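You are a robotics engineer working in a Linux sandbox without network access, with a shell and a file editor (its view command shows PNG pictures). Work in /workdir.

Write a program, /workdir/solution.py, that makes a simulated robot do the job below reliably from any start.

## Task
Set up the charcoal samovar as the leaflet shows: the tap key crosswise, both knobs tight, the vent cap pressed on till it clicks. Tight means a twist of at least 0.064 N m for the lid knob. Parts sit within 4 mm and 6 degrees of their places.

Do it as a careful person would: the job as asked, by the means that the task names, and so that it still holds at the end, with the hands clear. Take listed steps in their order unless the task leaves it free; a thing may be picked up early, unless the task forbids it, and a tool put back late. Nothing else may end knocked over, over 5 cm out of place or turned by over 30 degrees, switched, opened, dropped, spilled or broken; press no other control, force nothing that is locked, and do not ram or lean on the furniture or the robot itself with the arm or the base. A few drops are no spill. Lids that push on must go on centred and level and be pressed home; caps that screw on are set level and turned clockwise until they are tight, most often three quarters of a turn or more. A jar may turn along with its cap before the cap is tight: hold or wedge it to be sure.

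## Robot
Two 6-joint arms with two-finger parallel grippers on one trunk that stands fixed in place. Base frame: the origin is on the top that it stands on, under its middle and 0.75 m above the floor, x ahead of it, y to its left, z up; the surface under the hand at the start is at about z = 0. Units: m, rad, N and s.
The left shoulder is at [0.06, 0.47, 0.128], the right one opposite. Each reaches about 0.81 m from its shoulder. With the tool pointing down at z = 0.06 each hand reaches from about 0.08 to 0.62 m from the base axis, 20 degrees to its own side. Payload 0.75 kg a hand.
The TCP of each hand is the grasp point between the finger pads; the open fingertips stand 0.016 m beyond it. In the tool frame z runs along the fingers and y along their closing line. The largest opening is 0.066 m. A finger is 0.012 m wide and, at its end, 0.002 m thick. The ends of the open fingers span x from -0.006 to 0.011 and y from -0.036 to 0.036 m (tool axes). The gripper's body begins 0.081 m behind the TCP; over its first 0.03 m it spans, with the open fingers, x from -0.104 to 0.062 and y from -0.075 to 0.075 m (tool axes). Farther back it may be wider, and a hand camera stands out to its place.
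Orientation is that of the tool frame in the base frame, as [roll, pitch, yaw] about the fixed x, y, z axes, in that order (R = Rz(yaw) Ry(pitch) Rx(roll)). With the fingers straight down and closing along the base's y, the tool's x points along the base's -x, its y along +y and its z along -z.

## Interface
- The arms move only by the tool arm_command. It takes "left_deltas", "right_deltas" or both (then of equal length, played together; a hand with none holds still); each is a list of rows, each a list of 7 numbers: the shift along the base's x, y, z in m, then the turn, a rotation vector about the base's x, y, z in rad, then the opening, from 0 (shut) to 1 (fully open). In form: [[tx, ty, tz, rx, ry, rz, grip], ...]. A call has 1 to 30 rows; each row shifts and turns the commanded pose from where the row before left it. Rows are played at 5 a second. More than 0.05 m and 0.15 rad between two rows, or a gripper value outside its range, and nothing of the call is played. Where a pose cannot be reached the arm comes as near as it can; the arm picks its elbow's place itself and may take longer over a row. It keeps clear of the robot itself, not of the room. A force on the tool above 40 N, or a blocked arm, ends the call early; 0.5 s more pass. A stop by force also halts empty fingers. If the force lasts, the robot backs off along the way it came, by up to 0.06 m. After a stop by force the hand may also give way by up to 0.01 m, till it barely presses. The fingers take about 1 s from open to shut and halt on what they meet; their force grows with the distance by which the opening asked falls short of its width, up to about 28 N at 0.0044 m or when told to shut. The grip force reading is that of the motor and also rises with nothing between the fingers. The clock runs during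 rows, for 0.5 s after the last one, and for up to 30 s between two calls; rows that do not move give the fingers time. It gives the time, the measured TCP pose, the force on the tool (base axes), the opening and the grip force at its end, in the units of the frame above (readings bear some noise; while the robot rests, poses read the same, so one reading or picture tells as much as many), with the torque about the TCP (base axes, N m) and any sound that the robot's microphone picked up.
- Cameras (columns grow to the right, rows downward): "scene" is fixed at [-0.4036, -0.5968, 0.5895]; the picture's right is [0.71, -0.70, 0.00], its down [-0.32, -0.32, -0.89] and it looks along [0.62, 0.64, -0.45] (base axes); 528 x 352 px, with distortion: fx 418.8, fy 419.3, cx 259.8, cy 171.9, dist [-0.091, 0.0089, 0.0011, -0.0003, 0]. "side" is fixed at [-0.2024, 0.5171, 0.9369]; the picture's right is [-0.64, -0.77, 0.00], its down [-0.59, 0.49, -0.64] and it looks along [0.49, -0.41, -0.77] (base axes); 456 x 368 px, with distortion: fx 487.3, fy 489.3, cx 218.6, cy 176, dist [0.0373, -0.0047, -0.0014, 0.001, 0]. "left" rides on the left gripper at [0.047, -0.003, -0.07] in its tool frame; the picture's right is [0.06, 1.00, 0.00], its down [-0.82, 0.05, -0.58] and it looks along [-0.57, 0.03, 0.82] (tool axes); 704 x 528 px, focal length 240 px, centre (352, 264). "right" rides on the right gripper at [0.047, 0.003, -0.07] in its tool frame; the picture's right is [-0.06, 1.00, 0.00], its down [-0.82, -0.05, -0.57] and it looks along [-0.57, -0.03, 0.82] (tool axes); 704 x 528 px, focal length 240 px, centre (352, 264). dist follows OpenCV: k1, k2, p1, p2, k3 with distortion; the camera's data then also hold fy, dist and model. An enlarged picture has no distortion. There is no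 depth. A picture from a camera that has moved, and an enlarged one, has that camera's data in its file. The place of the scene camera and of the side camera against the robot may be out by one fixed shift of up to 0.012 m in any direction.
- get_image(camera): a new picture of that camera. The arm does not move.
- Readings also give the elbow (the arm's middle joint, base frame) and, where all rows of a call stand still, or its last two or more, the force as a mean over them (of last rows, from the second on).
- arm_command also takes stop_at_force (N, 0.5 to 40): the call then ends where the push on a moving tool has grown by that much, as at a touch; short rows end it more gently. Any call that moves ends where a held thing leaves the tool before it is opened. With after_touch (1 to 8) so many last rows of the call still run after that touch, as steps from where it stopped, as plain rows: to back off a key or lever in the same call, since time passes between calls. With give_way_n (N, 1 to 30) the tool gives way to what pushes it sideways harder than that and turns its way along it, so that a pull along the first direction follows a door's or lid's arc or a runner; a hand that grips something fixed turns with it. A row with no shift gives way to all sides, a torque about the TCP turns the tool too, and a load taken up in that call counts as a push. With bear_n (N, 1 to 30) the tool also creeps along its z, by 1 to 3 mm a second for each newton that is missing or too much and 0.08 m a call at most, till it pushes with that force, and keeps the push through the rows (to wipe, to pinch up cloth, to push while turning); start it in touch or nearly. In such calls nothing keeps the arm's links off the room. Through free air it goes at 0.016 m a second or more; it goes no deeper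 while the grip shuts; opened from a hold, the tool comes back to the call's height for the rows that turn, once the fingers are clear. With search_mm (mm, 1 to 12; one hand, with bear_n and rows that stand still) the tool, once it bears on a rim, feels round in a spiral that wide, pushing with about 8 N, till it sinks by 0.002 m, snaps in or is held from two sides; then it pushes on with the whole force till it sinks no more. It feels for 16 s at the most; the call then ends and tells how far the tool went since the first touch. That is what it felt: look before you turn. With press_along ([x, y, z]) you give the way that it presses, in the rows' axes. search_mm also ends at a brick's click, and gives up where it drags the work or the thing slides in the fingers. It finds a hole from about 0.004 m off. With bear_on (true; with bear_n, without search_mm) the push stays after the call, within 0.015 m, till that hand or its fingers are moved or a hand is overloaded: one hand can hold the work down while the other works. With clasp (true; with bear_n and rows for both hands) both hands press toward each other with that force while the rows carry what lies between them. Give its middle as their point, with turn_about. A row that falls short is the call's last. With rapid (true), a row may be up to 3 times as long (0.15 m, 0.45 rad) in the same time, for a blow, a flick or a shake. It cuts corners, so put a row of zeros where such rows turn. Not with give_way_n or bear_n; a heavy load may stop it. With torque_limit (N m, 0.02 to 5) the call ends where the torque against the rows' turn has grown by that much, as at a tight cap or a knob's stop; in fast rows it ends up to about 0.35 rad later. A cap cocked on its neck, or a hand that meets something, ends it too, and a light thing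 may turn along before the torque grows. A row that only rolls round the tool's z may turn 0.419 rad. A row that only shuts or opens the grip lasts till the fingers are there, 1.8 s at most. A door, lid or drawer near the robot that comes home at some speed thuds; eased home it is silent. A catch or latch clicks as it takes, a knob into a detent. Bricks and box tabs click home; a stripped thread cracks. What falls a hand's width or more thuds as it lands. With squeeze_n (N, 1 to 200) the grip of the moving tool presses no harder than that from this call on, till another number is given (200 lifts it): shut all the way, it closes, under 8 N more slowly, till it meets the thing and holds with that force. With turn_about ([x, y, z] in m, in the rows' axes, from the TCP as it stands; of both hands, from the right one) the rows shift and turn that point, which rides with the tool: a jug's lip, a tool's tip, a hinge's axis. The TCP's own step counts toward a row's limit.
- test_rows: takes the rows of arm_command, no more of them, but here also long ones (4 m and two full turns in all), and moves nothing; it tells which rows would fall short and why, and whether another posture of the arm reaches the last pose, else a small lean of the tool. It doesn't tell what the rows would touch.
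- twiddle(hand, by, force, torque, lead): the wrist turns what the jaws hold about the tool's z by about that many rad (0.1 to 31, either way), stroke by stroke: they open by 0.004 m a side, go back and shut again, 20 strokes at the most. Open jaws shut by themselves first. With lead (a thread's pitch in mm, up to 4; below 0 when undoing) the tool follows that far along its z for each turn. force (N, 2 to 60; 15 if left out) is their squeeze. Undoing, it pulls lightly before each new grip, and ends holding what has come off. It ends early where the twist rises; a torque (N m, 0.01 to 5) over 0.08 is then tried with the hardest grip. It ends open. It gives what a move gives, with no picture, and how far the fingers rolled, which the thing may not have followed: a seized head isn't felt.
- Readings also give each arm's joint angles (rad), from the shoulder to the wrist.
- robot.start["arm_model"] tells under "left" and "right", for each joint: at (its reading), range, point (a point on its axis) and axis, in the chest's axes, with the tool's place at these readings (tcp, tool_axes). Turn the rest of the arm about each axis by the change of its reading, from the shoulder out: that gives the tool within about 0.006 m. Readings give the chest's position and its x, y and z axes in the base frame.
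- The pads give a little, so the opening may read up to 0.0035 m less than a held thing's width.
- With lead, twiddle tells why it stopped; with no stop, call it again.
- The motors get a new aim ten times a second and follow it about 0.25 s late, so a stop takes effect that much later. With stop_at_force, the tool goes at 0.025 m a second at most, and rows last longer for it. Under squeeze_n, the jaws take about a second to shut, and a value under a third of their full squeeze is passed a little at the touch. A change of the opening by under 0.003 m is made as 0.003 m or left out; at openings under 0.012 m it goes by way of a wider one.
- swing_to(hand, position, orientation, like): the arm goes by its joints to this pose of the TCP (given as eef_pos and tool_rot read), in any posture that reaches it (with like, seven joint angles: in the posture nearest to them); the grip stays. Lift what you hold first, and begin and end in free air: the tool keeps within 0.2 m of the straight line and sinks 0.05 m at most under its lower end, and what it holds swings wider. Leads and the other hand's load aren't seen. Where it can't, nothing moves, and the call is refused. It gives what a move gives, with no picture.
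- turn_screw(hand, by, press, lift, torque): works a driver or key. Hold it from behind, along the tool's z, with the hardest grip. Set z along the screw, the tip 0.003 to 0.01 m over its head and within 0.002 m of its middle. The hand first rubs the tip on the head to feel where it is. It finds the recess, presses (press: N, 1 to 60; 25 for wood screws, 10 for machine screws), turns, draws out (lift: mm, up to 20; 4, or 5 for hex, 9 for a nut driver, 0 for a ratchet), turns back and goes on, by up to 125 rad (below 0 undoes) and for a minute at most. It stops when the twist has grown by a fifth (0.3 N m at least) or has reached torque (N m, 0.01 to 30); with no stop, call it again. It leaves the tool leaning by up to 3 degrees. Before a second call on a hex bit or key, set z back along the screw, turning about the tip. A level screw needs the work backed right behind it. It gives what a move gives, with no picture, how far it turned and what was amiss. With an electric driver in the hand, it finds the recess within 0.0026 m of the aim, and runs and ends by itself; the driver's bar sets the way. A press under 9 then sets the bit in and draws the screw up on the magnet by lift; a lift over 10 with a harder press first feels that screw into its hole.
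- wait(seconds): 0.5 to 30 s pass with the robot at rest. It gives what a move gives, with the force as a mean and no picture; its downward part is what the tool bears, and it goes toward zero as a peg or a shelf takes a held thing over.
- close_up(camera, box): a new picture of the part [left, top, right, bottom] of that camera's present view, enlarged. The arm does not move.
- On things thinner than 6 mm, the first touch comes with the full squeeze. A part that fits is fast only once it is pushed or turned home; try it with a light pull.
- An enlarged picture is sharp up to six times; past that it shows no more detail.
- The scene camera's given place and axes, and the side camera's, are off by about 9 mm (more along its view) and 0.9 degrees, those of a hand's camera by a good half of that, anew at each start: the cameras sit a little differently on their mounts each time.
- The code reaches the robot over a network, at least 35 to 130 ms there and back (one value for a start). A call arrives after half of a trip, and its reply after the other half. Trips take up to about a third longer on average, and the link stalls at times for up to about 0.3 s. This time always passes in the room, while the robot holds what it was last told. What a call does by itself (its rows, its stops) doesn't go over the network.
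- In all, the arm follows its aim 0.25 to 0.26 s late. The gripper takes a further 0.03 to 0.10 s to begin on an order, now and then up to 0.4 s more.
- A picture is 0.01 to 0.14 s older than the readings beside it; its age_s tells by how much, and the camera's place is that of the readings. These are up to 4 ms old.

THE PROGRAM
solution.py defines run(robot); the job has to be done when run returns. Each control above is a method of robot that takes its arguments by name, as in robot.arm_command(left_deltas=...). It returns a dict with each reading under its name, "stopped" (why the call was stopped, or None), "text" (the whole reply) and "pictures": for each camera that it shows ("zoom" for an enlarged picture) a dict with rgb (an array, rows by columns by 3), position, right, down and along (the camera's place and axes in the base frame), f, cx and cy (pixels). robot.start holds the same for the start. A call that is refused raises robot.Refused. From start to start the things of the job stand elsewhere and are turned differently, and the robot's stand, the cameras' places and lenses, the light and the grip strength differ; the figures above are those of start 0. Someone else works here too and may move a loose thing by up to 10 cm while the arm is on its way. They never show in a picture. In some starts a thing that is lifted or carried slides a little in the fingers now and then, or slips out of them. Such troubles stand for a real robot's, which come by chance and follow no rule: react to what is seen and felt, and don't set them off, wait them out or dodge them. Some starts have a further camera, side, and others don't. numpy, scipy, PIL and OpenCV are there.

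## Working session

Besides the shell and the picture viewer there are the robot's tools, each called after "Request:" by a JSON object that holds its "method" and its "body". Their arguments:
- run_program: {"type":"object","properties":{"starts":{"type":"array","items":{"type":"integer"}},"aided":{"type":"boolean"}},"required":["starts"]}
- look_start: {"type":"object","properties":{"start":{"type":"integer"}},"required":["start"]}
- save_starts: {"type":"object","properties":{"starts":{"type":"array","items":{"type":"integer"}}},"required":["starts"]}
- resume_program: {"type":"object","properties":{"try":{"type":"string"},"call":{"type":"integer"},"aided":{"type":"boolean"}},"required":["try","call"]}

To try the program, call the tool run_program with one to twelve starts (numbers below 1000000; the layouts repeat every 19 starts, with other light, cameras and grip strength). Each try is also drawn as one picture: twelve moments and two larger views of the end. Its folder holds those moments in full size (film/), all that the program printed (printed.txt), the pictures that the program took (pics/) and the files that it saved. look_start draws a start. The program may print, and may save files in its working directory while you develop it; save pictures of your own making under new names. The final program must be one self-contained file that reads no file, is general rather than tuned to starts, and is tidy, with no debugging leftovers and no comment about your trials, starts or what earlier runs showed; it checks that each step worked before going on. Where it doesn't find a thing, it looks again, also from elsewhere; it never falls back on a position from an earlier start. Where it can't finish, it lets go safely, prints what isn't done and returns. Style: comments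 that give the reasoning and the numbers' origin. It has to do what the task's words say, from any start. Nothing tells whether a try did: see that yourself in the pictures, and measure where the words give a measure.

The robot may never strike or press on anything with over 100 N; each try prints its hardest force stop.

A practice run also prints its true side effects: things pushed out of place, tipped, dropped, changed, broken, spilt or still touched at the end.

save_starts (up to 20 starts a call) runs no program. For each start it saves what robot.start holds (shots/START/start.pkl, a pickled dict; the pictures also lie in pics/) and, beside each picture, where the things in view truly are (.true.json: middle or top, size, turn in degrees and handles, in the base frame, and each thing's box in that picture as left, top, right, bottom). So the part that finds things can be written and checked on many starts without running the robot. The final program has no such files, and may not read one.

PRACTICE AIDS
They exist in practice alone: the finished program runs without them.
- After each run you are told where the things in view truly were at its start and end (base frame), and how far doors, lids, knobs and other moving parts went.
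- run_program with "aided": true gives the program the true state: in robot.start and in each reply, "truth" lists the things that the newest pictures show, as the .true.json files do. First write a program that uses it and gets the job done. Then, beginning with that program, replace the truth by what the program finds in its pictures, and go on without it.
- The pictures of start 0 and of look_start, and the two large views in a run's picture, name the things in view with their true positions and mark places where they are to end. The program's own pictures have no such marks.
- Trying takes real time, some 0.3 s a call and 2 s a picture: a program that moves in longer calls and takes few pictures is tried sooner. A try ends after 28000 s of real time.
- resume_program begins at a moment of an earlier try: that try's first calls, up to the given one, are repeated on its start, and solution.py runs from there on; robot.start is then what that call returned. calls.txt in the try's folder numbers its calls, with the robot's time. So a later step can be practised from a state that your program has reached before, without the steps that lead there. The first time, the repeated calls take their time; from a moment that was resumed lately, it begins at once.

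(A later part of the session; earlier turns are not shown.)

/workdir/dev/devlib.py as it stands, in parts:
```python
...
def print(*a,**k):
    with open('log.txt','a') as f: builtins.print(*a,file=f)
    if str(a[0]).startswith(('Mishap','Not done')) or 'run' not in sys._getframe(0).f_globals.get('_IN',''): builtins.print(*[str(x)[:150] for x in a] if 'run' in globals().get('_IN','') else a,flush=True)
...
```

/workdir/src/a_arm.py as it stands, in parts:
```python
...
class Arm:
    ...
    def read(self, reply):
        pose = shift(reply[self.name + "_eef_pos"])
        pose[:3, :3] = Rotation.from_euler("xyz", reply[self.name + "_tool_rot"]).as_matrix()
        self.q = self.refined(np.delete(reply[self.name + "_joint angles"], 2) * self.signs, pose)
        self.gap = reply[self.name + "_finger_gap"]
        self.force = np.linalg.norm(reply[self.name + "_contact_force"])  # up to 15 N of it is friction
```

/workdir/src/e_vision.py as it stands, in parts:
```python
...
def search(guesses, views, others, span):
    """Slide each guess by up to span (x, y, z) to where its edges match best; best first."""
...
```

Request:
{"method": "run_program", "body": {"starts": [500,501,502,503,504,505,506,507,508,509]}}

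```text
start 500: the program ran to its end; ended at 2997 s after 1683 calls; force stops 0; side effects: none; picture: runs/057_start500/film.png
truly, at the start (base frame, m): tap key middle [0.18, 0.15, 0.041], turned -90.0 degrees; ring lid middle [0.335, 0.247, 0.023], turned -90.0 degrees; samovar crown middle [0.189, 0.298, 0.028], turned 27.0 degrees; small teapot middle [0.337, -0.28, 0.046], turned 177.0 degrees; small teapot lid middle [0.168, -0.196, 0.024], turned -161.0 degrees; lid knob middle [0.234, -0.132, 0.02], turned 94.0 degrees; lid knob middle [0.132, -0.13, 0.02], turned 85.0 degrees; steam vent cap middle [0.138, 0.186, 0.016], turned -132.0 degrees; charcoal samovar middle [0.269, 0.025, 0.125], turned -90.0 degrees; tea board middle [0.275, 0.025, 0.017], turned -90.0 degrees; charcoal samovar leaflet middle [0.537, 0.309, 0.133], turned -90.0 degrees
truly, at the end (base frame, m): tap key middle [0.192, 0.026, 0.131], turned -90.0 degrees; ring lid middle [0.311, 0.028, 0.202], turned -90.0 degrees; samovar crown middle [0.313, 0.027, 0.236], turned -61.0 degrees; small teapot middle [0.314, 0.028, 0.286], turned -89.0 degrees; small teapot lid middle [0.314, 0.03, 0.332], turned -158.0 degrees; lid knob middle [0.311, -0.026, 0.214], turned -80.0 degrees; lid knob middle [0.311, 0.082, 0.214], turned 72.0 degrees; steam vent cap middle [0.259, 0.027, 0.209], turned 153.0 degrees; charcoal samovar leaflet middle [0.537, 0.309, 0.133], turned -90.0 degrees
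Mishap: the right arm was stopped: stopped in row 26 (right hand): the held thing left the tool; the commanded pose is now the measured one

start 501: the program ran to its end; ended at 2738 s after 1605 calls; force stops 0; side effects: none; picture: runs/057_start501/film.png
truly, at the start (base frame, m): tap key middle [0.223, 0.175, 0.039], turned -54.0 degrees; ring lid middle [0.343, 0.27, 0.023], turned -7.0 degrees; samovar crown middle [0.162, 0.318, 0.028], turned -153.0 degrees; small teapot middle [0.309, -0.235, 0.046], turned -114.0 degrees; small teapot lid middle [0.171, -0.225, 0.024], turned 8.0 degrees; lid knob middle [0.165, -0.07, 0.024], turned -90.0 degrees; lid knob middle [0.053, -0.151, 0.013], turned 5.0 degrees; steam vent cap middle [0.225, -0.1, 0.019], turned -90.0 degrees; charcoal samovar middle [0.269, 0.025, 0.125], turned -90.0 degrees; tea board middle [0.275, 0.025, 0.017], turned -90.0 degrees; charcoal samovar leaflet middle [0.539, 0.295, 0.133], turned -90.0 degrees
truly, at the end (base frame, m): tap key middle [0.19, 0.024, 0.131], turned -90.0 degrees; ring lid middle [0.31, 0.024, 0.202], turned -91.0 degrees; samovar crown middle [0.309, 0.026, 0.236], turned 89.0 degrees; small teapot middle [0.308, 0.023, 0.286], turned -90.0 degrees; small teapot lid middle [0.309, 0.023, 0.332], turned -82.0 degrees; lid knob middle [0.311, 0.078, 0.214], turned -44.0 degrees; lid knob middle [0.309, -0.03, 0.214], turned -56.0 degrees; steam vent cap middle [0.258, 0.024, 0.209], turned -78.0 degrees; charcoal samovar leaflet middle [0.539, 0.295, 0.133], turned -90.0 degrees

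start 502: the program ran to its end; ended at 2806 s after 1547 calls; force stops 0; side effects: none; picture: runs/057_start502/film.png
truly, at the start (base frame, m): tap key middle [0.078, -0.206, 0.01], turned 35.0 degrees; ring lid middle [0.351, 0.254, 0.023], turned 175.0 degrees; samovar crown middle [0.178, 0.279, 0.028], turned -104.0 degrees; small teapot middle [0.395, -0.287, 0.046], turned 129.0 degrees; small teapot lid middle [0.243, -0.299, 0.024], turned -123.0 degrees; lid knob middle [0.129, -0.17, 0.02], turned 72.0 degrees; lid knob middle [0.245, -0.203, 0.021], turned -5.0 degrees; steam vent cap middle [0.13, -0.135, 0.016], turned -60.0 degrees; charcoal samovar leaflet middle [0.547, 0.228, 0.133], turned -90.0 degrees; charcoal samovar middle [0.269, -0.025, 0.125], turned -90.0 degrees
truly, at the end (base frame, m): tap key middle [0.19, -0.025, 0.131], turned -90.0 degrees; ring lid middle [0.31, -0.025, 0.202], turned -90.0 degrees; samovar crown middle [0.31, -0.025, 0.236], turned -176.0 degrees; small teapot middle [0.309, -0.027, 0.286], turned -90.0 degrees; small teapot lid middle [0.309, -0.027, 0.332], turned -78.0 degrees; lid knob middle [0.31, 0.029, 0.214], turned 157.0 degrees; lid knob middle [0.311, -0.079, 0.214], turned -69.0 degrees; steam vent cap middle [0.258, -0.026, 0.209], turned 154.0 degrees; scrap tray middle [0.035, 0.645, 0.014], turned -90.0 degrees; charcoal samovar leaflet middle [0.547, 0.228, 0.133], turned -90.0 degrees

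start 503: the program ran to its end; ended at 2710 s after 1562 calls; force stops 0; side effects: none; picture: runs/057_start503/film.png
truly, at the start (base frame, m): tap key middle [0.196, 0.184, 0.039], turned -14.0 degrees; ring lid middle [0.344, 0.329, 0.023], turned -84.0 degrees; samovar crown middle [0.112, 0.3, 0.025], turned -111.0 degrees; small teapot middle [0.365, -0.191, 0.046], turned 40.0 degrees; small teapot lid middle [0.129, -0.249, 0.024], turned -88.0 degrees; lid knob middle [0.127, 0.165, 0.02], turned -46.0 degrees; lid knob middle [0.094, -0.106, 0.013], turned -48.0 degrees; steam vent cap middle [0.112, -0.015, 0.011], turned 154.0 degrees; charcoal samovar middle [0.269, 0.025, 0.125], turned -90.0 degrees; tea board middle [0.275, 0.025, 0.017], turned -90.0 degrees; charcoal samovar leaflet middle [0.54, 0.325, 0.133], turned -90.0 degrees
truly, at the end (base frame, m): tap key middle [0.189, 0.026, 0.131], turned 91.0 degrees; ring lid middle [0.31, 0.027, 0.202], turned -90.0 degrees; samovar crown middle [0.309, 0.026, 0.236], turned 34.0 degrees; small teapot middle [0.308, 0.025, 0.286], turned -89.0 degrees; small teapot lid middle [0.308, 0.025, 0.332], turned 47.0 degrees; lid knob middle [0.31, 0.081, 0.214], turned 99.0 degrees; lid knob middle [0.311, -0.027, 0.214], turned 170.0 degrees; steam vent cap middle [0.258, 0.026, 0.209], turned 63.0 degrees; charcoal samovar leaflet middle [0.54, 0.325, 0.133], turned -90.0 degrees

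start 504: the program ran to its end; ended at 3072 s after 1725 calls; force stops 0; side effects: none; picture: runs/057_start504/film.png
truly, at the start (base frame, m): tap key middle [0.268, 0.235, 0.039], turned 150.0 degrees; ring lid middle [0.385, 0.297, 0.023], turned -90.0 degrees; samovar crown middle [0.187, 0.385, 0.025], turned -122.0 degrees; small teapot middle [0.459, -0.138, 0.046], turned -173.0 degrees; small teapot lid middle [0.288, -0.185, 0.024], turned -173.0 degrees; lid knob middle [0.169, -0.024, 0.015], turned 169.0 degrees; lid knob middle [0.2, -0.111, 0.021], turned 45.0 degrees; steam vent cap middle [0.249, -0.127, 0.017], turned 147.0 degrees; charcoal samovar middle [0.319, 0.075, 0.125], turned -90.0 degrees; tea board middle [0.325, 0.075, 0.017], turned -90.0 degrees; charcoal samovar leaflet middle [0.596, 0.398, 0.133], turned -90.0 degrees
truly, at the end (base frame, m): tap key middle [0.242, 0.076, 0.131], turned -87.0 degrees; ring lid middle [0.361, 0.078, 0.202], turned -88.0 degrees; samovar crown middle [0.36, 0.079, 0.236], turned 1.0 degrees; small teapot middle [0.359, 0.077, 0.286], turned -89.0 degrees; small teapot lid middle [0.36, 0.076, 0.332], turned 99.0 degrees; lid knob middle [0.359, 0.132, 0.214], turned 68.0 degrees; lid knob middle [0.364, 0.024, 0.214], turned -62.0 degrees; steam vent cap middle [0.31, 0.076, 0.209], turned -121.0 degrees; charcoal samovar middle [0.321, 0.078, 0.125], turned -89.0 degrees; charcoal samovar leaflet middle [0.596, 0.398, 0.133], turned -90.0 degrees
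Mishap: the left arm was stopped: stopped in row 15 (left hand): the held thing left the tool; the commanded pose is now the measured one

start 505: the program ran to its end; ended at 2830 s after 1577 calls; force stops 0; side effects: none; picture: runs/057_start505/film.png
truly, at the start (base frame, m): tap key middle [0.239, 0.189, 0.039], turned -23.0 degrees; ring lid middle [0.385, 0.247, 0.023], turned -90.0 degrees; samovar crown middle [0.215, 0.347, 0.025], turned 12.0 degrees; small teapot middle [0.454, -0.236, 0.046], turned 49.0 degrees; small teapot lid middle [0.186, -0.281, 0.024], turned 179.0 degrees; lid knob middle [0.271, -0.134, 0.021], turned 6.0 degrees; lid knob middle [0.066, -0.167, 0.013], turned -177.0 degrees; steam vent cap middle [0.221, -0.112, 0.017], turned -96.0 degrees; charcoal samovar middle [0.319, 0.025, 0.125], turned -90.0 degrees; tea board middle [0.325, 0.025, 0.017], turned -90.0 degrees; charcoal samovar leaflet middle [0.591, 0.331, 0.133], turned -90.0 degrees
truly, at the end (base frame, m): tap key middle [0.241, 0.028, 0.131], turned 88.0 degrees; ring lid middle [0.362, 0.028, 0.202], turned -89.0 degrees; samovar crown middle [0.36, 0.028, 0.236], turned -136.0 degrees; small teapot middle [0.359, 0.028, 0.286], turned -90.0 degrees; small teapot lid middle [0.359, 0.028, 0.332], turned 89.0 degrees; lid knob middle [0.361, 0.082, 0.214], turned 97.0 degrees; lid knob middle [0.363, -0.026, 0.214], turned 134.0 degrees; steam vent cap middle [0.31, 0.027, 0.209], turned 169.0 degrees; charcoal samovar leaflet middle [0.591, 0.331, 0.133], turned -90.0 degrees; scrap tray middle [0.085, 0.695, 0.014], turned -90.0 degrees

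start 506: the program ran to its end; ended at 2676 s after 1530 calls; force stops 0; side effects: none; picture: runs/057_start506/film.png
truly, at the start (base frame, m): tap key middle [0.247, 0.218, 0.018], turned -25.0 degrees; ring lid middle [0.407, 0.284, 0.023], turned -90.0 degrees; samovar crown middle [0.195, 0.345, 0.025], turned 114.0 degrees; small teapot middle [0.497, -0.188, 0.042], turned 30.0 degrees; small teapot lid middle [0.244, -0.248, 0.024], turned 134.0 degrees; lid knob middle [0.285, -0.178, 0.02], turned 119.0 degrees; lid knob middle [0.102, 0.048, 0.013], turned 159.0 degrees; steam vent cap middle [0.193, 0.169, 0.016], turned 3.0 degrees; charcoal samovar middle [0.319, 0.025, 0.125], turned -90.0 degrees; tea board middle [0.325, 0.025, 0.017], turned -90.0 degrees; charcoal samovar leaflet middle [0.59, 0.325, 0.133], turned -90.0 degrees
truly, at the end (base frame, m): tap key middle [0.242, 0.026, 0.131], turned -91.0 degrees; ring lid middle [0.362, 0.025, 0.202], turned -90.0 degrees; samovar crown middle [0.362, 0.025, 0.236], turned -35.0 degrees; small teapot middle [0.362, 0.023, 0.286], turned -91.0 degrees; small teapot lid middle [0.361, 0.022, 0.332], turned 179.0 degrees; lid knob middle [0.362, -0.029, 0.214], turned -72.0 degrees; lid knob middle [0.362, 0.079, 0.214], turned 124.0 degrees; steam vent cap middle [0.31, 0.026, 0.21], turned -161.0 degrees; charcoal samovar leaflet middle [0.59, 0.325, 0.133], turned -90.0 degrees; scrap tray middle [0.085, 0.695, 0.014], turned -90.0 degrees

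start 507: the program ran to its end; ended at 3394 s after 1936 calls; force stops 0; side effects: none; picture: runs/057_start507/film.png
truly, at the start (base frame, m): tap key middle [0.241, 0.199, 0.039], turned 43.0 degrees; ring lid middle [0.347, 0.34, 0.022], turned -113.0 degrees; samovar crown middle [0.178, 0.267, 0.028], turned 81.0 degrees; small teapot middle [0.401, -0.248, 0.046], turned -10.0 degrees; small teapot lid middle [0.235, -0.273, 0.024], turned 127.0 degrees; lid knob middle [0.177, 0.148, 0.021], turned 95.0 degrees; lid knob middle [0.295, -0.155, 0.021], turned 30.0 degrees; steam vent cap middle [0.249, -0.151, 0.017], turned 4.0 degrees; charcoal samovar middle [0.319, 0.025, 0.125], turned -90.0 degrees; tea board middle [0.325, 0.025, 0.017], turned -90.0 degrees; charcoal samovar leaflet middle [0.59, 0.325, 0.133], turned -90.0 degrees
truly, at the end (base frame, m): tap key middle [0.242, 0.028, 0.131], turned -89.0 degrees; ring lid middle [0.361, 0.026, 0.202], turned -93.0 degrees; samovar crown middle [0.361, 0.027, 0.236], turned 155.0 degrees; small teapot middle [0.359, 0.025, 0.286], turned -92.0 degrees; small teapot lid middle [0.36, 0.025, 0.332], turned 175.0 degrees; lid knob middle [0.363, 0.08, 0.214], turned 100.0 degrees; lid knob middle [0.358, -0.028, 0.214], turned -76.0 degrees; steam vent cap middle [0.309, 0.029, 0.209], turned 170.0 degrees; scrap tray middle [0.085, 0.695, 0.014], turned -90.0 degrees; charcoal samovar leaflet middle [0.59, 0.325, 0.133], turned -90.0 degrees
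Mishap: the left arm was stopped: stopped in row 3 (left hand): the held thing left the tool; the commanded pose is now the measured one
Mishap: the tap key doesn't go in

start 508: the program ran to its end; ended at 2933 s after 1713 calls; force stops 0; side effects: none; picture: runs/057_start508/film.png
truly, at the start (base frame, m): tap key middle [0.189, 0.236, 0.039], turned 28.0 degrees; ring lid middle [0.385, 0.297, 0.023], turned -90.0 degrees; samovar crown middle [0.248, 0.327, 0.028], turned -19.0 degrees; small teapot middle [0.37, -0.194, 0.046], turned -90.0 degrees; small teapot lid middle [0.256, -0.243, 0.022], turned -33.0 degrees; lid knob middle [0.209, -0.069, 0.021], turned -59.0 degrees; lid knob middle [0.169, 0.089, 0.014], turned -132.0 degrees; steam vent cap middle [0.253, -0.114, 0.017], turned 23.0 degrees; charcoal samovar middle [0.319, 0.075, 0.125], turned -90.0 degrees; charcoal samovar leaflet middle [0.59, 0.375, 0.133], turned -90.0 degrees; tea board middle [0.325, 0.075, 0.017], turned -90.0 degrees
truly, at the end (base frame, m): tap key middle [0.243, 0.076, 0.131], turned -88.0 degrees; ring lid middle [0.363, 0.078, 0.202], turned -89.0 degrees; samovar crown middle [0.362, 0.077, 0.236], turned -92.0 degrees; small teapot middle [0.361, 0.076, 0.286], turned -89.0 degrees; small teapot lid middle [0.361, 0.075, 0.332], turned 87.0 degrees; lid knob middle [0.364, 0.024, 0.214], turned -112.0 degrees; lid knob middle [0.362, 0.132, 0.214], turned 32.0 degrees; steam vent cap middle [0.311, 0.076, 0.21], turned -151.0 degrees; charcoal samovar leaflet middle [0.59, 0.375, 0.133], turned -90.0 degrees; charcoal samovar middle [0.321, 0.077, 0.125], turned -89.0 degrees

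start 509: the program ran to its end; ended at 3129 s after 1813 calls; force stops 0; side effects: none; picture: runs/057_start509/film.png
truly, at the start (base frame, m): tap key middle [0.18, 0.176, 0.041], turned 18.0 degrees; ring lid middle [0.296, 0.316, 0.023], turned -34.0 degrees; samovar crown middle [0.127, 0.257, 0.028], turned 162.0 degrees; small teapot middle [0.385, -0.19, 0.046], turned -111.0 degrees; small teapot lid middle [0.209, -0.226, 0.024], turned -117.0 degrees; lid knob middle [0.054, -0.03, 0.012], turned 66.0 degrees; lid knob middle [0.2, -0.129, 0.021], turned 14.0 degrees; steam vent cap middle [0.236, -0.111, 0.017], turned -82.0 degrees; charcoal samovar middle [0.269, 0.025, 0.125], turned -90.0 degrees; tea board middle [0.275, 0.025, 0.017], turned -90.0 degrees; charcoal samovar leaflet middle [0.54, 0.325, 0.133], turned -90.0 degrees
truly, at the end (base frame, m): tap key middle [0.191, 0.025, 0.131], turned -90.0 degrees; ring lid middle [0.311, 0.028, 0.202], turned -89.0 degrees; samovar crown middle [0.31, 0.026, 0.236], turned 73.0 degrees; small teapot middle [0.309, 0.024, 0.286], turned -89.0 degrees; small teapot lid middle [0.308, 0.024, 0.332], turned 155.0 degrees; lid knob middle [0.31, 0.082, 0.214], turned 47.0 degrees; lid knob middle [0.312, -0.026, 0.214], turned -79.0 degrees; steam vent cap middle [0.26, 0.027, 0.21], turned -67.0 degrees; charcoal samovar leaflet middle [0.54, 0.325, 0.133], turned -90.0 degrees
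```

```bash
cd /workdir; for s in 500 501 502 503 504 505 506 507 508 509; do echo "== $s snap:$(grep -c 'snap' runs/057_start$s/log.txt) lag:$(grep -c ' lag' runs/057_start$s/log.txt) swivel:$(grep -c swivel runs/057_start$s/log.txt)"; grep -B8 "Done: screw" runs/057_start$s/log.txt | grep stroke | awk '{printf "%s/%s/%s ",$3,$4,$5} END{print ""}'; grep "^check" runs/057_start$s/log.txt | tail -7 | tr '\n' ';' | sed 's/check //g; s/  */ /g'; echo; done; sed -n 10,75p runs/057_start507/log.txt | cut -c1-170 | sed 's/np.float..(\([0-9.]*\))/\1/g'
```

```text
== 500 snap:1 lag:0 swivel:1
1.7/0.02/False 1.7/0.05/False 1.29/-0.16/True 0.07/-0.06/True 1.7/0.07/False 1.7/0.03/False 1.22/-0.18/True 0.16/-0.18/True 
ring lid [-1.5 0.1 1.4] 0.77 -0.55;crown [-0.5 -1. 1.1] 0.36 0;teapot [ 7.6 -12.3 6.9] 25.06 -4.36;teapot [0.5 1.6 1.2] 0.19 0.45;teapot lid [-0.3 1.1 -0.4] 0.22 0;teapot [0.6 2.4 2. ] 0.23 0.17;tap key [ 0.1 -0.8 -1.6] 1.51 178.37;
== 501 snap:1 lag:0 swivel:1
1.5/0.0/False 1.5/0.01/False 1.24/-0.18/True 0.21/-0.01/True 1.69/0.06/False 1.69/0.02/False 1.23/-0.12/True 0.29/-0.12/True 
vent cap [-0.9 0. -0.4] 0.31 0;ring lid [-0.3 -1.3 0.6] 0.14 -0.51;crown [-1.5 0.9 0.5] 0.03 0;teapot [-0.5 -1.5 0.7] 0.32 0.42;teapot lid [ 0.8 -0.7 -0.1] 0.09 0;teapot [-0.2 -0.8 1.5] 0.23 0.77;tap key [ 0.3 -0.2 0.3] 0.17 -179.55;
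== 502 snap:1 lag:0 swivel:1
1.79/0.03/False 1.8/0.02/False 1.66/-0.14/True 0.19/0.07/True 1.6/0.09/False 1.61/0.03/False 0.85/-0.11/True 0.54/0.0/True 
ring lid [ 0.5 -0.4 -0.7] 0.4 0.28;crown [ 0.6 0.2 -0.7] 0.44 0;teapot [-1.8 -1.2 -0.3] 0.41 -0.11;teapot lid [ 0.8 -0.4 -0.3] 0.38 0;teapot [-1.1 -1.3 0.3] 0.09 -0.43;tap key [-0.1 1.1 -1.2] 0.56 2.64;tap key [-1. 0.5 -1.4] 0.91 -0.41;
== 503 snap:1 lag:1 swivel:1
1.7/-0.01/False 1.7/-0.01/False 1.19/-0.16/True 0.23/-0.13/True 1.7/0.03/False 1.7/0.04/False 0.92/-0.05/True 0.34/-0.06/True 
ring lid [0.4 0.7 0.3] 0.2 2.52;ring lid [0.6 0.9 0.5] 0.18 0.16;crown [-0.7 0.2 0.4] 0.14 0;teapot [-0.6 -0.9 0.9] 0.11 0.17;teapot lid [-0.6 0.1 -0.4] 0.38 0;teapot [-1.5 -0.8 0.4] 0.35 -0.02;tap key [-0.2 -0.2 -1.9] 0.63 0.48;
== 504 snap:1 lag:0 swivel:0
1.0/0.02/False 0.99/0.02/False 0.78/-0.13/True 0.29/-0.14/True 1.7/0.05/False 1.7/0.03/False 1.16/-0.1/True 0.25/-0.11/True 
ring lid [-0.3 -0.3 -2.3] 0.17 1.74;crown [-0.9 0.7 -2.5] 0.08 0;teapot [-1.3 -1.6 0.4] 0.05 0.51;teapot [-1.3 -1.4 0.5] 0.25 0.29;teapot lid [ 0.5 -0.8 -0.3] 0.44 0;teapot [-0.6 -1.1 0.8] 0.5 0.02;tap key [ 0.2 0.1 -1.5] 0.64 1.78;
== 505 snap:1 lag:0 swivel:1
2.09/0.02/False 2.08/0.08/False 0.17/-0.04/True 0.15/-0.03/True 1.8/0.04/False 1.79/0.05/False 1.38/-0.12/True 0.34/-0.13/True 
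vent cap [-0.9 -0. -0.2] 0.18 0;ring lid [1.2 0.4 0.7] 0.2 0.48;crown [-0.8 0.2 0.5] 0.21 0;teapot [-0.7 1.5 0.8] 0.36 0.23;teapot lid [-0.4 -0.6 -0.4] 0.17 0;teapot [-0.8 0.6 1.1] 0.06 0.13;tap key [ 0.1 -0.3 0.1] 0.38 178.06;
== 506 snap:1 lag:0 swivel:1
1.79/0.0/False 1.8/0.05/False 1.1/-0.1/True 0.15/-0.07/True 1.69/0.07/False 1.68/0.06/False 1.21/-0.07/True 0.2/-0.04/True 
vent cap [-1.1 -0. -0.1] 0.14 0;ring lid [ 0.3 -0. 0.6] 0.23 -0.27;crown [ 0.5 -0.8 0.4] 0.21 0;teapot [ 0.3 -1.1 0.4] 0.27 -0.46;teapot lid [-1. -0.7 -0.2] 0.09 0;teapot [-0.2 -1. 1.4] 0.11 -1.17;tap key [-0.4 -1.2 -1.8] 0.5 -0.54;
== 507 snap:1 lag:0 swivel:0
1.79/0.09/False 1.79/-0.01/False 1.66/-0.08/True 0.41/-0.12/True 1.6/0.04/False 1.6/0.08/False 1.02/-0.17/True 0.05/0.0/True 
vent cap [-0.6 0. -1.5] 0.18 0;ring lid [-1.2 0.2 0.6] 0.24 -2.35;crown [0.3 1. 0.3] 0.34 0;teapot [-1.6 -1.6 1. ] 0.3 -0.93;teapot lid [ 0.6 -0. -0.2] 0.36 0;teapot [-0.8 -1.1 0.1] 0.24 -1.77;tap key [-0.1 -0.6 -2. ] 0.54 2.23;
== 508 snap:1 lag:0 swivel:2
0.99/0.03/False 0.99/0.08/False 0.96/-0.13/True 0.29/-0.07/True 1.79/0.05/False 1.79/0.08/False 1.46/-0.08/True 0.3/-0.15/True 
vent cap [-0.4 0. -0.1] 0.2 0;ring lid [ 0.6 -0.7 0.6] 0.08 0.05;crown [ 0.3 -0.9 0.4] 0.45 0;teapot [-0.9 -0.9 0.7] 0.13 0.38;teapot lid [-0.6 -0.9 -0.3] 0.1 0;teapot [-1.3 -1.5 1.2] 0.17 -0.17;tap key [0.4 0.6 0. ] 0.43 -179.89;
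== 509 snap:1 lag:0 swivel:0
1.39/0.0/False 1.39/0.02/False 1.38/-0.15/True 0.28/-0.03/True 1.79/0.04/False 1.79/0.03/False 1.49/-0.05/True 0.33/-0.12/True 
vent cap [-0.7 0. -0.2] 0.44 0;ring lid [0.2 1.1 0.6] 0.31 0.29;crown [-0.2 -0. 0.4] 0.21 0;teapot [0.7 0.7 1. ] 0.19 0.31;teapot lid [-1.1 -0.6 -0.1] 0.42 0;teapot [-1.1 -1. 1.5] 0.25 -0.42;tap key [-0.3 -0.5 -1.3] 0.87 -1.18;
saved s1 at call 176 t 312.9
 inspect tap key [240.6 203.6  53.1] 0.11 0.76
tap key 5.5 [244.4  28.9  98.4] left True 1.54 lean 0.0 [35.5 21.5]
 sight tap key [ 0.2  0.2 -0.1  0.4  0.1  1.8] 0.79
 at [ 0.2 -0.   2.3 -1.3  1.7 -3.8]
 gap 5.1
   # 224 arm_command stopped in row 3 (left hand): the held thing left the tool; the commanded pose is now the measured one
Mishap: the left arm was stopped: stopped in row 3 (left hand): the held thing left the tool; the commanded pose is now the measured one
review [-2.8  1.3  2.9  0.  -0.   0.2] 0.47
 inspect tap key [220.8 219.3  41.2] 7.55 0.25
 inspect tap key [196.7 232.5  14.8] 103.62 0.76
crown 62.0 [316.8 170.9   5.4] left False 4.46 lean 25.0 [66. 66.]
 sight crown [-0.2  0.5  0.4  2.3  7.7 -0. ] 0.83
 at [-0.4 -0.   1.1 -2.2 -0.1 -0.7]
 gap 60.9
 locate crown [-0.2  0.1 -0.4 11.8  3.7  0. ] 0.7 [0.67, 0.7]
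 hover [-0.2  0.1 -0.1  1.5 -5.1 -2.8]
 down [-1.   0.4 -1.6  6.7  0.5 -2.4]
 miss [ 1.  -0.4  1.6] 0.38
 locate crown [ 0.7 -1.4  1.5  6.7  5.3 -0. ] 0.72 [0.61, 0.72]
 miss [ 1.7 -1.9  3.1] 0.28
 recount first knob 0.4
 inspect tap key [196.9 232.2  14.7] 103.97 0.73
tap key 22.0 [241.6  30.2 112.3] left True 8.55 lean 85.0 [30. 52.]
 sight tap key [ 0.1  0.1 -0.2 -1.8 -2.4 -0.7] 0.74
 at [ 0.3  0.  -0.3 -2.8 -3.9  2.4]
 gap 20.7
 base samovar [ 0.3 -0.1 -0.8 -0.   0.   2.3] 0.52 0.58
 locate tap key [ -0.    0.1   0.2   6.8 -42.1 -40.8] 0.76 [0.68, 0.73, 0.47, 0.76]
 base samovar [ 0.1 -0.1 -0.1 -0.   0.   3.9] 0.48 0.55
 locate tap key [-1.8 -0.9 -3.  29.3 -3.3 -6.6] 0.65 [0.65, 0.6, 0.56, 0.64]
 hover [ 0.2 -0.1 -0.8 -1.9  3.8  5. ]
 down [ -0.    0.4 -11.2  -4.7  12.1   3.6]
 miss [ 0.  -0.4 11.2] 0.74
 base samovar [ 0.4 -0.1 -0.  -0.  -0.  -2.6] 0.51 0.53
 locate tap key [  0.5   0.5   0.  -27.4  12.7  -1. ] 0.84 [0.69, 0.81, 0.71, 0.84]
 miss [ 0.1 -0.1 11.2] 1.3
 base samovar [-0.1 -0.   0.4 -0.  -0.   1.4] 0.51 0.56
 locate tap key [  0.1   0.8  -0.1   3.8  22.2 -10.4] 0.76 [0.73, 0.68, 0.76, 0.71]
 hover [-0.4 -0.2  0.5  4.8 -2.1 -4.6]
 down [  0.8   0.6  -8.   -2.8   4.3 -13.1]
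 miss [-0.8 -0.6  8. ] 0.29
 base samovar [-1.2  0.6 -0.2 -0.  -0.  10.6] 0.46 0.49
 locate tap key [ -0.3   0.3   2.1 -45.6  -4.1   1.5] 0.83 [0.74, 0.8, 0.77, 0.83]
 miss [ 0.1  0.4 10.3] 2.5
 base samovar [  1.3  -0.6   0.2  -0.   -0.  -10.7] 0.52 0.6
 locate tap key [  0.3   0.6   2.6 -24.1   5.2   4.5] 0.69 [0.65, 0.67, 0.69, 0.63]
 hover [-0.5 -0.6 -0.9  4.7 -2.4 18.8]
 down [ 0.1 -0.2 -7.2  2.3  1.6 15.8]
 miss [-0.   0.2  7.2] 0.16
 base samovar [-1.1  0.5 -0.  -0.  -0.   4.4] 0.48 0.53
 locate tap key [ -0.4  -0.5   3.5 -32.6   0.5  15.8] 0.77 [0.73, 0.77, 0.77, 0.7]
 miss [ 0.6 -0.3 10.8] 2.0
Mishap: the tap key doesn't go in
review [ 0.7 -0.4  0.4  0.   0.  -3.5] 0.47
 recount first knob 0.41
 inspect tap key [194.7 234.7  15.1] 103.68 0.72
tap key 22.0 [242.1  29.3 112.1] left True 8.63 lean 65.0 [52. 52.]
 sight tap key [ 0.8 -0.3 -0.1  2.6  4.9  3.4] 0.76
 at [-0.2 -0.1  0.  -6.9 -0.3 -1.5]
 gap 21.0
 base samovar [ 0.  -0.5 -0.3 -0.  -0.  -3.2] 0.51 0.58
 locate tap key [-1.6 -0.3  1.5 16.8  9.  48.7] 0.69 [0.61, 0.66, 0.6, 0.69]
 base samovar [-0.1 -0.1 -0.1 -0.  -0.  -0.1] 0.59 0.65
 locate tap key [ -0.6  -1.6   0.8 -16.7   0.3  -7. ] 0.77 [0.67, 0.74, 0.71, 0.77]
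 hover [-0.2 -0.2 -0.8 11.5  7.1 15.2]
```

View /workdir/runs/057_start507/film.png

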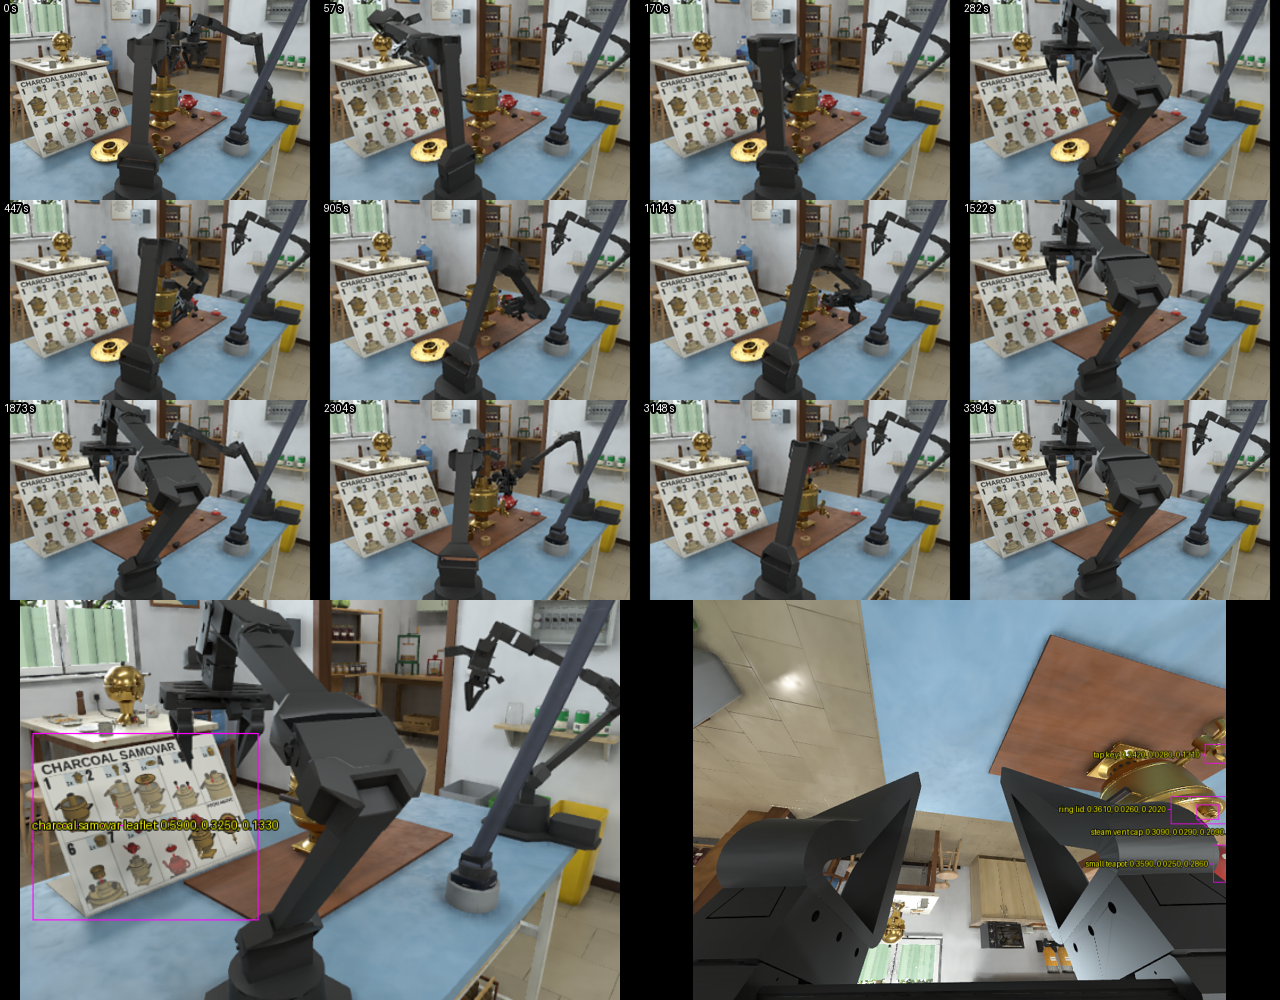

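```bash
cd /workdir; cat > /tmp/t48.py <<'EOF'
import re,glob,numpy as np
np.set_printoptions(precision=1,suppress=True,linewidth=200)
def vec(l): return np.array(re.search(r'\[([^\]]*)\]',l).group(1).split(),float)
R={}
for f in sorted(glob.glob('/workdir/runs/05[347]_start*/log.txt')):
    L=open(f).read().split('\n'); cur=None; tot=0; turns=[]
    for l in L:
        m=re.match(r'(crown|teapot lid|teapot|ring lid) [\d.]+ \[.*\] (left|right) True.*lean ([\d.]+)',l)
        if m: cur=dict(name=m.group(1),arm=m.group(2),lean=m.group(3))
        if cur and l.startswith(' hover'): cur['hover']=-vec(l)[:3]
        if cur and l.startswith(' down'): cur['down']=-vec(l)[:3]
        if cur and l.startswith(' miss'): cur['miss']=vec(l)
        if cur and l.startswith('check '+cur['name']+' [') and 'miss' in cur:
            cur['check']=vec(l); R.setdefault(cur['name'],[]).append((f[-11:-8],cur)); cur=None
        if l.startswith('  stroke'): tot+=float(l.split()[2])
        if l.startswith('Done: screw'): turns.append(round(tot,1)); tot=0
    print(f[-11:-8],turns,end='; ')
print()
for n,rs in R.items():
    rs=[(s,c) for s,c in rs if abs(c['check']).max()<4]
    print(n,len(rs))
    for k in ('hover','down','miss','check'): a=np.array([c[k] for s,c in rs]); print('  ',k,a.mean(0),a.std(0))
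    a=np.array([c['check']-c['miss'] for s,c in rs]); print('   release',a.mean(0),a.std(0))
    if n=='teapot':
        for s,c in rs: print('    ',s,c['arm'],c['lean'],c['down'],c['miss'],c['check'])
EOF
python3 /tmp/t48.py
```

```text
191 [25.2, 25.0]; 304 []; 307 [25.2, 25.0]; 308 [25.1, 25.2]; 309 [25.5, 25.1]; 310 []; 312 [25.1, 25.2]; 316 [25.2, 25.5]; 318 [25.1, 25.2]; 320 [25.0, 25.4]; 310 []; 399 [25.3, 25.0]; 401 [24.8, 25.2]; 406 [25.1, 25.2]; 408 [25.2, 25.2]; 409 [25.0, 25.1]; 410 [25.4, 25.0]; 412 [25.4, 25.2]; 414 [25.4, 25.4]; 416 [24.7, 25.0]; 500 [25.1, 25.1]; 501 [25.4, 25.2]; 502 [25.2, 25.4]; 503 [25.2, 25.0]; 504 [25.0, 25.2]; 505 [25.4, 25.0]; 506 [24.6, 25.1]; 507 [25.4, 25.0]; 508 [25.1, 25.1]; 509 [25.3, 25.1]; 
ring lid 30
   hover [-0.   0.  -0.5] [0.4 0.6 1. ]
   down [-0.   0.1  0.8] [0.4 0.6 1.2]
   miss [-0.4  0.3  3.7] [0.7 1.  1.4]
   check [-0.4  0.5  0.3] [0.7 0.6 0.4]
   release [ 0.   0.1 -3.4] [0.6 1.  1.5]
crown 28
   hover [-0.  -0.  -0.1] [0.4 0.5 0.7]
   down [-0.1 -0.   1.2] [0.5 0.5 1.7]
   miss [-0.5  0.7  3.8] [0.7 1.  1.9]
   check [-0.2  0.   0.4] [0.6 0.6 1. ]
   release [ 0.3 -0.6 -3.4] [0.8 1.1 2. ]
teapot 27
   hover [-0.2 -0.1 -0. ] [0.6 0.4 0.9]
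   down [-0.1  0.5  0.2] [0.6 0.6 1.1]
   miss [-0.6 -0.3  1.9] [1.  1.6 1.1]
   check [-0.4 -0.5  0.3] [0.8 1.1 0.8]
   release [ 0.2 -0.3 -1.6] [0.7 1.5 1.1]
     191 right 30.0 [-0.3  1.   0.8] [-1.8 -0.3  3.6] [-1.4 -0.   0.6]
     307 right 25.0 [0.3 0.4 1.7] [1.1 0.4 0.5] [0.2 0.4 0.1]
     308 right 35.0 [ 0.1 -0.3  0.6] [0.3 0.7 3.1] [ 0.1 -1.8  0.9]
     309 right 30.0 [-1.   1.   0.4] [-1.1  0.3 -1. ] [-0.1 -0.1 -1.7]
     310 right 40.0 [ 0.2 -0.4 -0.2] [0.4 0.7 2. ] [-0.3  0.5  0.4]
     312 right 25.0 [2.  1.2 0.8] [1.5 0.4 2.9] [ 1.1 -0.2 -0.2]
     316 right 70.0 [-0.3 -0.1 -0.3] [-0.6 -1.9  1.6] [-0.7 -2.2  0.6]
     318 right 50.0 [ 0.6  0.5 -0.5] [-2.8  2.1  0.3] [-2.4  0.1 -1. ]
     320 right 30.0 [-0.   0.6 -0.3] [ 0.7 -0.3  2. ] [ 0.2 -1.7  0.7]
     310 right 35.0 [0.6 2.1 0.5] [0.7 0.5 0.7] [-0.3 -0.9  1. ]
     399 right 30.0 [-0.9  0.8  1.7] [-1.3  1.9  1.2] [-0.9  0.8  0.5]
     401 right 55.0 [-0.3  0.4  0.9] [-1.9 -1.1  2.5] [-1.1 -0.9  0.6]
     408 right 40.0 [ 0.2 -0.5  0.7] [-0.2 -3.9  1.1] [ 0.7 -1.2  0.7]
     409 right 55.0 [-0.6  0.6  1. ] [-1.2 -3.9  2.2] [-0.4 -1.9  0.2]
     410 right 50.0 [ 0.   1.3 -0.7] [0.  1.  2.3] [-0.1  0.5 -0.1]
     412 right 40.0 [-0.1  0.   1.1] [-0.9 -2.5  3.1] [0.6 0.3 0.7]
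     414 right 35.0 [ 0.7  1.3 -0.5] [-1.8  1.7  1.9] [-0.4 -1.5 -2.6]
     500 left 25.0 [ 0.3 -0.3  1.5] [0.2 0.7 2.1] [0.5 1.6 1.2]
     501 right 35.0 [ 0.   1.6 -0.5] [-1.1 -0.3  3.2] [-0.5 -1.5  0.7]
     502 right 25.0 [-0.2  0.2  0.1] [-0.6 -2.1  2. ] [-1.8 -1.2 -0.3]
     503 right 40.0 [-0.5 -0.4  1.7] [-0.5  0.7  2.6] [-0.6 -0.9  0.9]
     504 right 55.0 [-1.   0.5 -3.3] [-2.  -1.1  2.7] [-1.3 -1.6  0.4]
     505 right 65.0 [-1.1  0.4 -1. ] [-1.5 -1.2  0.5] [-0.7  1.5  0.8]
     506 right 65.0 [-0.4  0.3  0.7] [-0.2 -0.5  1.5] [ 0.3 -1.1  0.4]
     507 right 40.0 [-0.2 -0.  -0.5] [-1.4 -1.7  2.8] [-1.6 -1.6  1. ]
     508 right 50.0 [ 0.4  0.6 -1.1] [-0.9  0.4  2.8] [-0.9 -0.9  0.7]
     509 right 35.0 [-0.1  0.9  1.3] [0.6 1.9 0.9] [0.7 0.7 1. ]
teapot lid 24
   hover [ 0.   0.1 -0.1] [0.4 0.4 1.3]
   down [0.2 0.2 0.8] [0.8 1.  0.9]
   miss [ 0.  -0.4  1.7] [0.7 1.3 1.2]
   check [-0.  -0.2 -0.3] [0.6 0.7 0.2]
   release [-0.1  0.2 -2. ] [0.5 0.8 1.3]
```

```bash
cd /workdir; cat build.py; grep -n "" src/e_vision.py | sed -n '1,6p;345,410p'; grep -nE "log\(|trace\(|keep\(|save\(|DEV|Counting| +$" /tmp/sol_v4.py; cat > /tmp/lint.py <<'EOF'
import ast,sys,collections,re
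src=open(sys.argv[1]).read(); tree=ast.parse(src)
names=collections.Counter(re.findall(r'[A-Za-z_]\w*',re.sub(r'#.*','',src)))
for n in ast.walk(tree):
    if isinstance(n,(ast.FunctionDef,ast.ClassDef)) and names[n.name]<2: print('unused def',n.name)
    if isinstance(n,ast.FunctionDef):
        st={x.id for x in ast.walk(n) if isinstance(x,ast.Name) and isinstance(x.ctx,ast.Store)}|{a.arg for a in n.args.args}
        ld={x.id for x in ast.walk(n) if isinstance(x,ast.Name) and isinstance(x.ctx,ast.Load)}
        u=st-ld-{'_','self'}
        if u: print('unused in',n.name,u)
    if isinstance(n,ast.Attribute) and isinstance(n.ctx,ast.Store) and names[n.attr]<2: print('unused attr',n.attr)
for n in tree.body:
    if isinstance(n,ast.Assign):
        for x in ast.walk(n.targets[0]):
            if isinstance(x,ast.Name) and names[x.id]<2: print('unused const',x.id)
import builtins
defined={x.id for x in ast.walk(tree) if isinstance(x,ast.Name) and isinstance(x.ctx,ast.Store)}|{n.name for n in ast.walk(tree) if isinstance(n,(ast.FunctionDef,ast.ClassDef))}|{a.arg for a in ast.walk(tree) if isinstance(a,ast.arg)}|{(a.asname or a.name) for a in ast.walk(tree) if isinstance(a,ast.alias)}|set(dir(builtins))|{h.name for h in ast.walk(tree) if isinstance(h,ast.ExceptHandler)}
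print('undefined',{x.id for x in ast.walk(tree) if isinstance(x,ast.Name)}-defined)
print('long',[i+1 for i,l in enumerate(src.split('\n')) if len(l)>120])
EOF
python3 /tmp/lint.py /tmp/sol_v4.py
```

```text
"""Concatenate src/*.py into one file without the development lines."""
import glob,re,sys,ast
out=[]
for f in sorted(glob.glob('/workdir/src/*.py')):
    for line in open(f).read().split('\n')[:-1]:
        if re.match(r'\s*(log|trace|keep|save)\(',line) or line.endswith('# DEV'): continue
        out.append(line.rstrip())
s='\n'.join(out)+'\n'
for a,b in (("Body(Counting(robot))","Body(robot)"),("def work(self, first=0):","def work(self):"),("in list(enumerate(self.steps))[first:]:","in enumerate(self.steps):")):
    assert s.count(a)==1,a
    s=s.replace(a,b)
ast.parse(s)
open(sys.argv[1] if len(sys.argv)>1 else '/workdir/solution.py','w').write(s)
print(len(s.split('\n')),'lines')
1:
2:
3:# ---------------------------------------------------------------- pictures
4:
5:class View:
6:    """A picture from a hand's camera, with the joint angles that it was taken at."""
345:            image = np.dstack([view.tint(colour) * free, free])
346:            for sums, z in zip(total, zs):
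347:                pixels, scale = view.project(layer + z * UP)
348:                sums += (scale < view.focal / 0.02)[..., None] * cv2.remap(
349:                    image, pixels.astype(np.float32), None, cv2.INTER_LINEAR)
350:        votes, seen = total.transpose(3, 1, 2, 0)
351:        # A cell that few views show is neither surely filled nor surely empty.
352:        doubt = min(0.7, 0.1 * len(views))
353:        self.surely = (votes / (seen + doubt)) ** 2
354:        self.maybe = ((votes + doubt) / (seen + doubt)) ** 2
355:
356:    def cells(self, points):
357:        index = np.rint((points - self.low) / self.cell).astype(int).clip(0, np.array(self.surely.shape) - 1)
358:        return tuple(np.moveaxis(index, -1, 0))
359:
360:    def peaks(self, radius, count):
361:        """The middles (x, y) of the strongest patches of about this radius."""
362:        size = 0.4 * radius / self.cell
363:        flat = (cv2.GaussianBlur(self.surely.max(2).astype(np.float32), (0, 0), size)
364:                - 0.5 * cv2.GaussianBlur(self.maybe.max(2).astype(np.float32), (0, 0), 3 * size))
365:        tops = np.argwhere(flat >= cv2.dilate(flat, np.ones((int(4 * size) | 1,) * 2)))
366:        return self.low[:2] + self.cell * tops[np.argsort(-flat[tuple(tops.T)])[:count]]
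367:
368:    def guess(self, thing, place, floor):
369:        """How well the thing, lying at its best near this place, fills the cells, and the thing so."""
370:        random = np.random.default_rng(0)
371:        skin = random.permutation(thing.skin(thing.radius / 10))[:150]
372:        shell = thing.centre + random.uniform(-1, 1, (6000, 3)) * (thing.radius + 4 * self.cell)
373:        apart = thing.at(np.eye(4)).distance(shell)
374:        shell = shell[(apart > 1.5 * self.cell) & (apart < 4 * self.cell)][:150]
375:        steps = np.arange(-4, 5) * max(0.08 * thing.radius, self.cell)
376:        shifts = np.array(list(itertools.product(place[0] + steps, place[1] + steps,
377:                                                 floor + np.array([0, 4, 8]) * MM)))[:, None]
378:        found = []
379:        for tilt in thing.tilts:
380:            for yaw in [0] if thing.round and abs(np.sin(tilt)) < 0.1 else np.arange(0, 360, 30) * DEG:
381:                T = about(2, yaw) @ about(1, tilt) @ shift(-thing.centre)
382:                T = shift(0, 0, -apply(T, skin)[:, 2].min()) @ T
383:                outside = apply(T, shell)
384:                score = (self.surely[self.cells(apply(T, skin) + shifts)].mean(1)
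385:                         - self.maybe[self.cells(outside[outside[:, 2] > 0] + shifts)].mean(1))
386:                found.append((score.max(), thing.at(shift(shifts[score.argmax(), 0]) @ T, rough=True)))
387:        return max(found, key=lambda guess: guess[0])
388:
389:
390:def leaning_board(points):
391:    """The leaflet: the steep plane on which most of the points lie, as a slab down to the table."""
392:    points = points[(abs(points - [0.4, 0, 0.17]) < [0.4, 0.65, 0.14]).all(1)]
393:    random, best = np.random.default_rng(0), points[:0]
394:    for a, b, c in random.choice(points, (300, 3)) if len(points) else []:
395:        normal = unit(np.cross(b - a, c - a))
396:        on = points[abs((points - a) @ normal) < 3 * MM]
397:        if 0.01 < abs(normal[2]) < 0.7 and len(on) > len(best):
398:            best, facing = on, normal * np.sign(normal[2])
399:    if len(best) < 40:
400:        return None
401:    across = unit(np.cross(UP, facing))
402:    rise, middle = np.cross(facing, across), best.mean(0)
403:    ends = np.percentile((best - middle) @ across, [1, 99]) + [-0.03, 0.03]  # its margins are blank
404:    top = np.percentile(best[:, 2], 99) + 0.025
405:    face = np.array([middle + end * across + (z - middle[2]) / rise[2] * rise for end in ends for z in (0, top)])
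406:    return Thing("leaflet", [Hull(np.vstack([face, face * [1, 1, 0] - 0.07 * facing * [1, 1, 0]]) / MM)])
735:        red, green, blue = np.moveaxis(np.log(self.smooth + np.float32(8)) - self.arm.cast, 2, 0)
741:            margin = np.minimum(0.19 - np.hypot(red - green, green - blue), 0.5 * (np.log(115) - green))
833:        grey = np.log(np.median([v.smooth[400:460, 150:200] for v in views if v.arm is arm], (0, 1, 2)) + 8)
unused in search {'score'}
unused in edges {'eye'}
unused in __init__ {'sums'}
undefined set()
long [1815]
```

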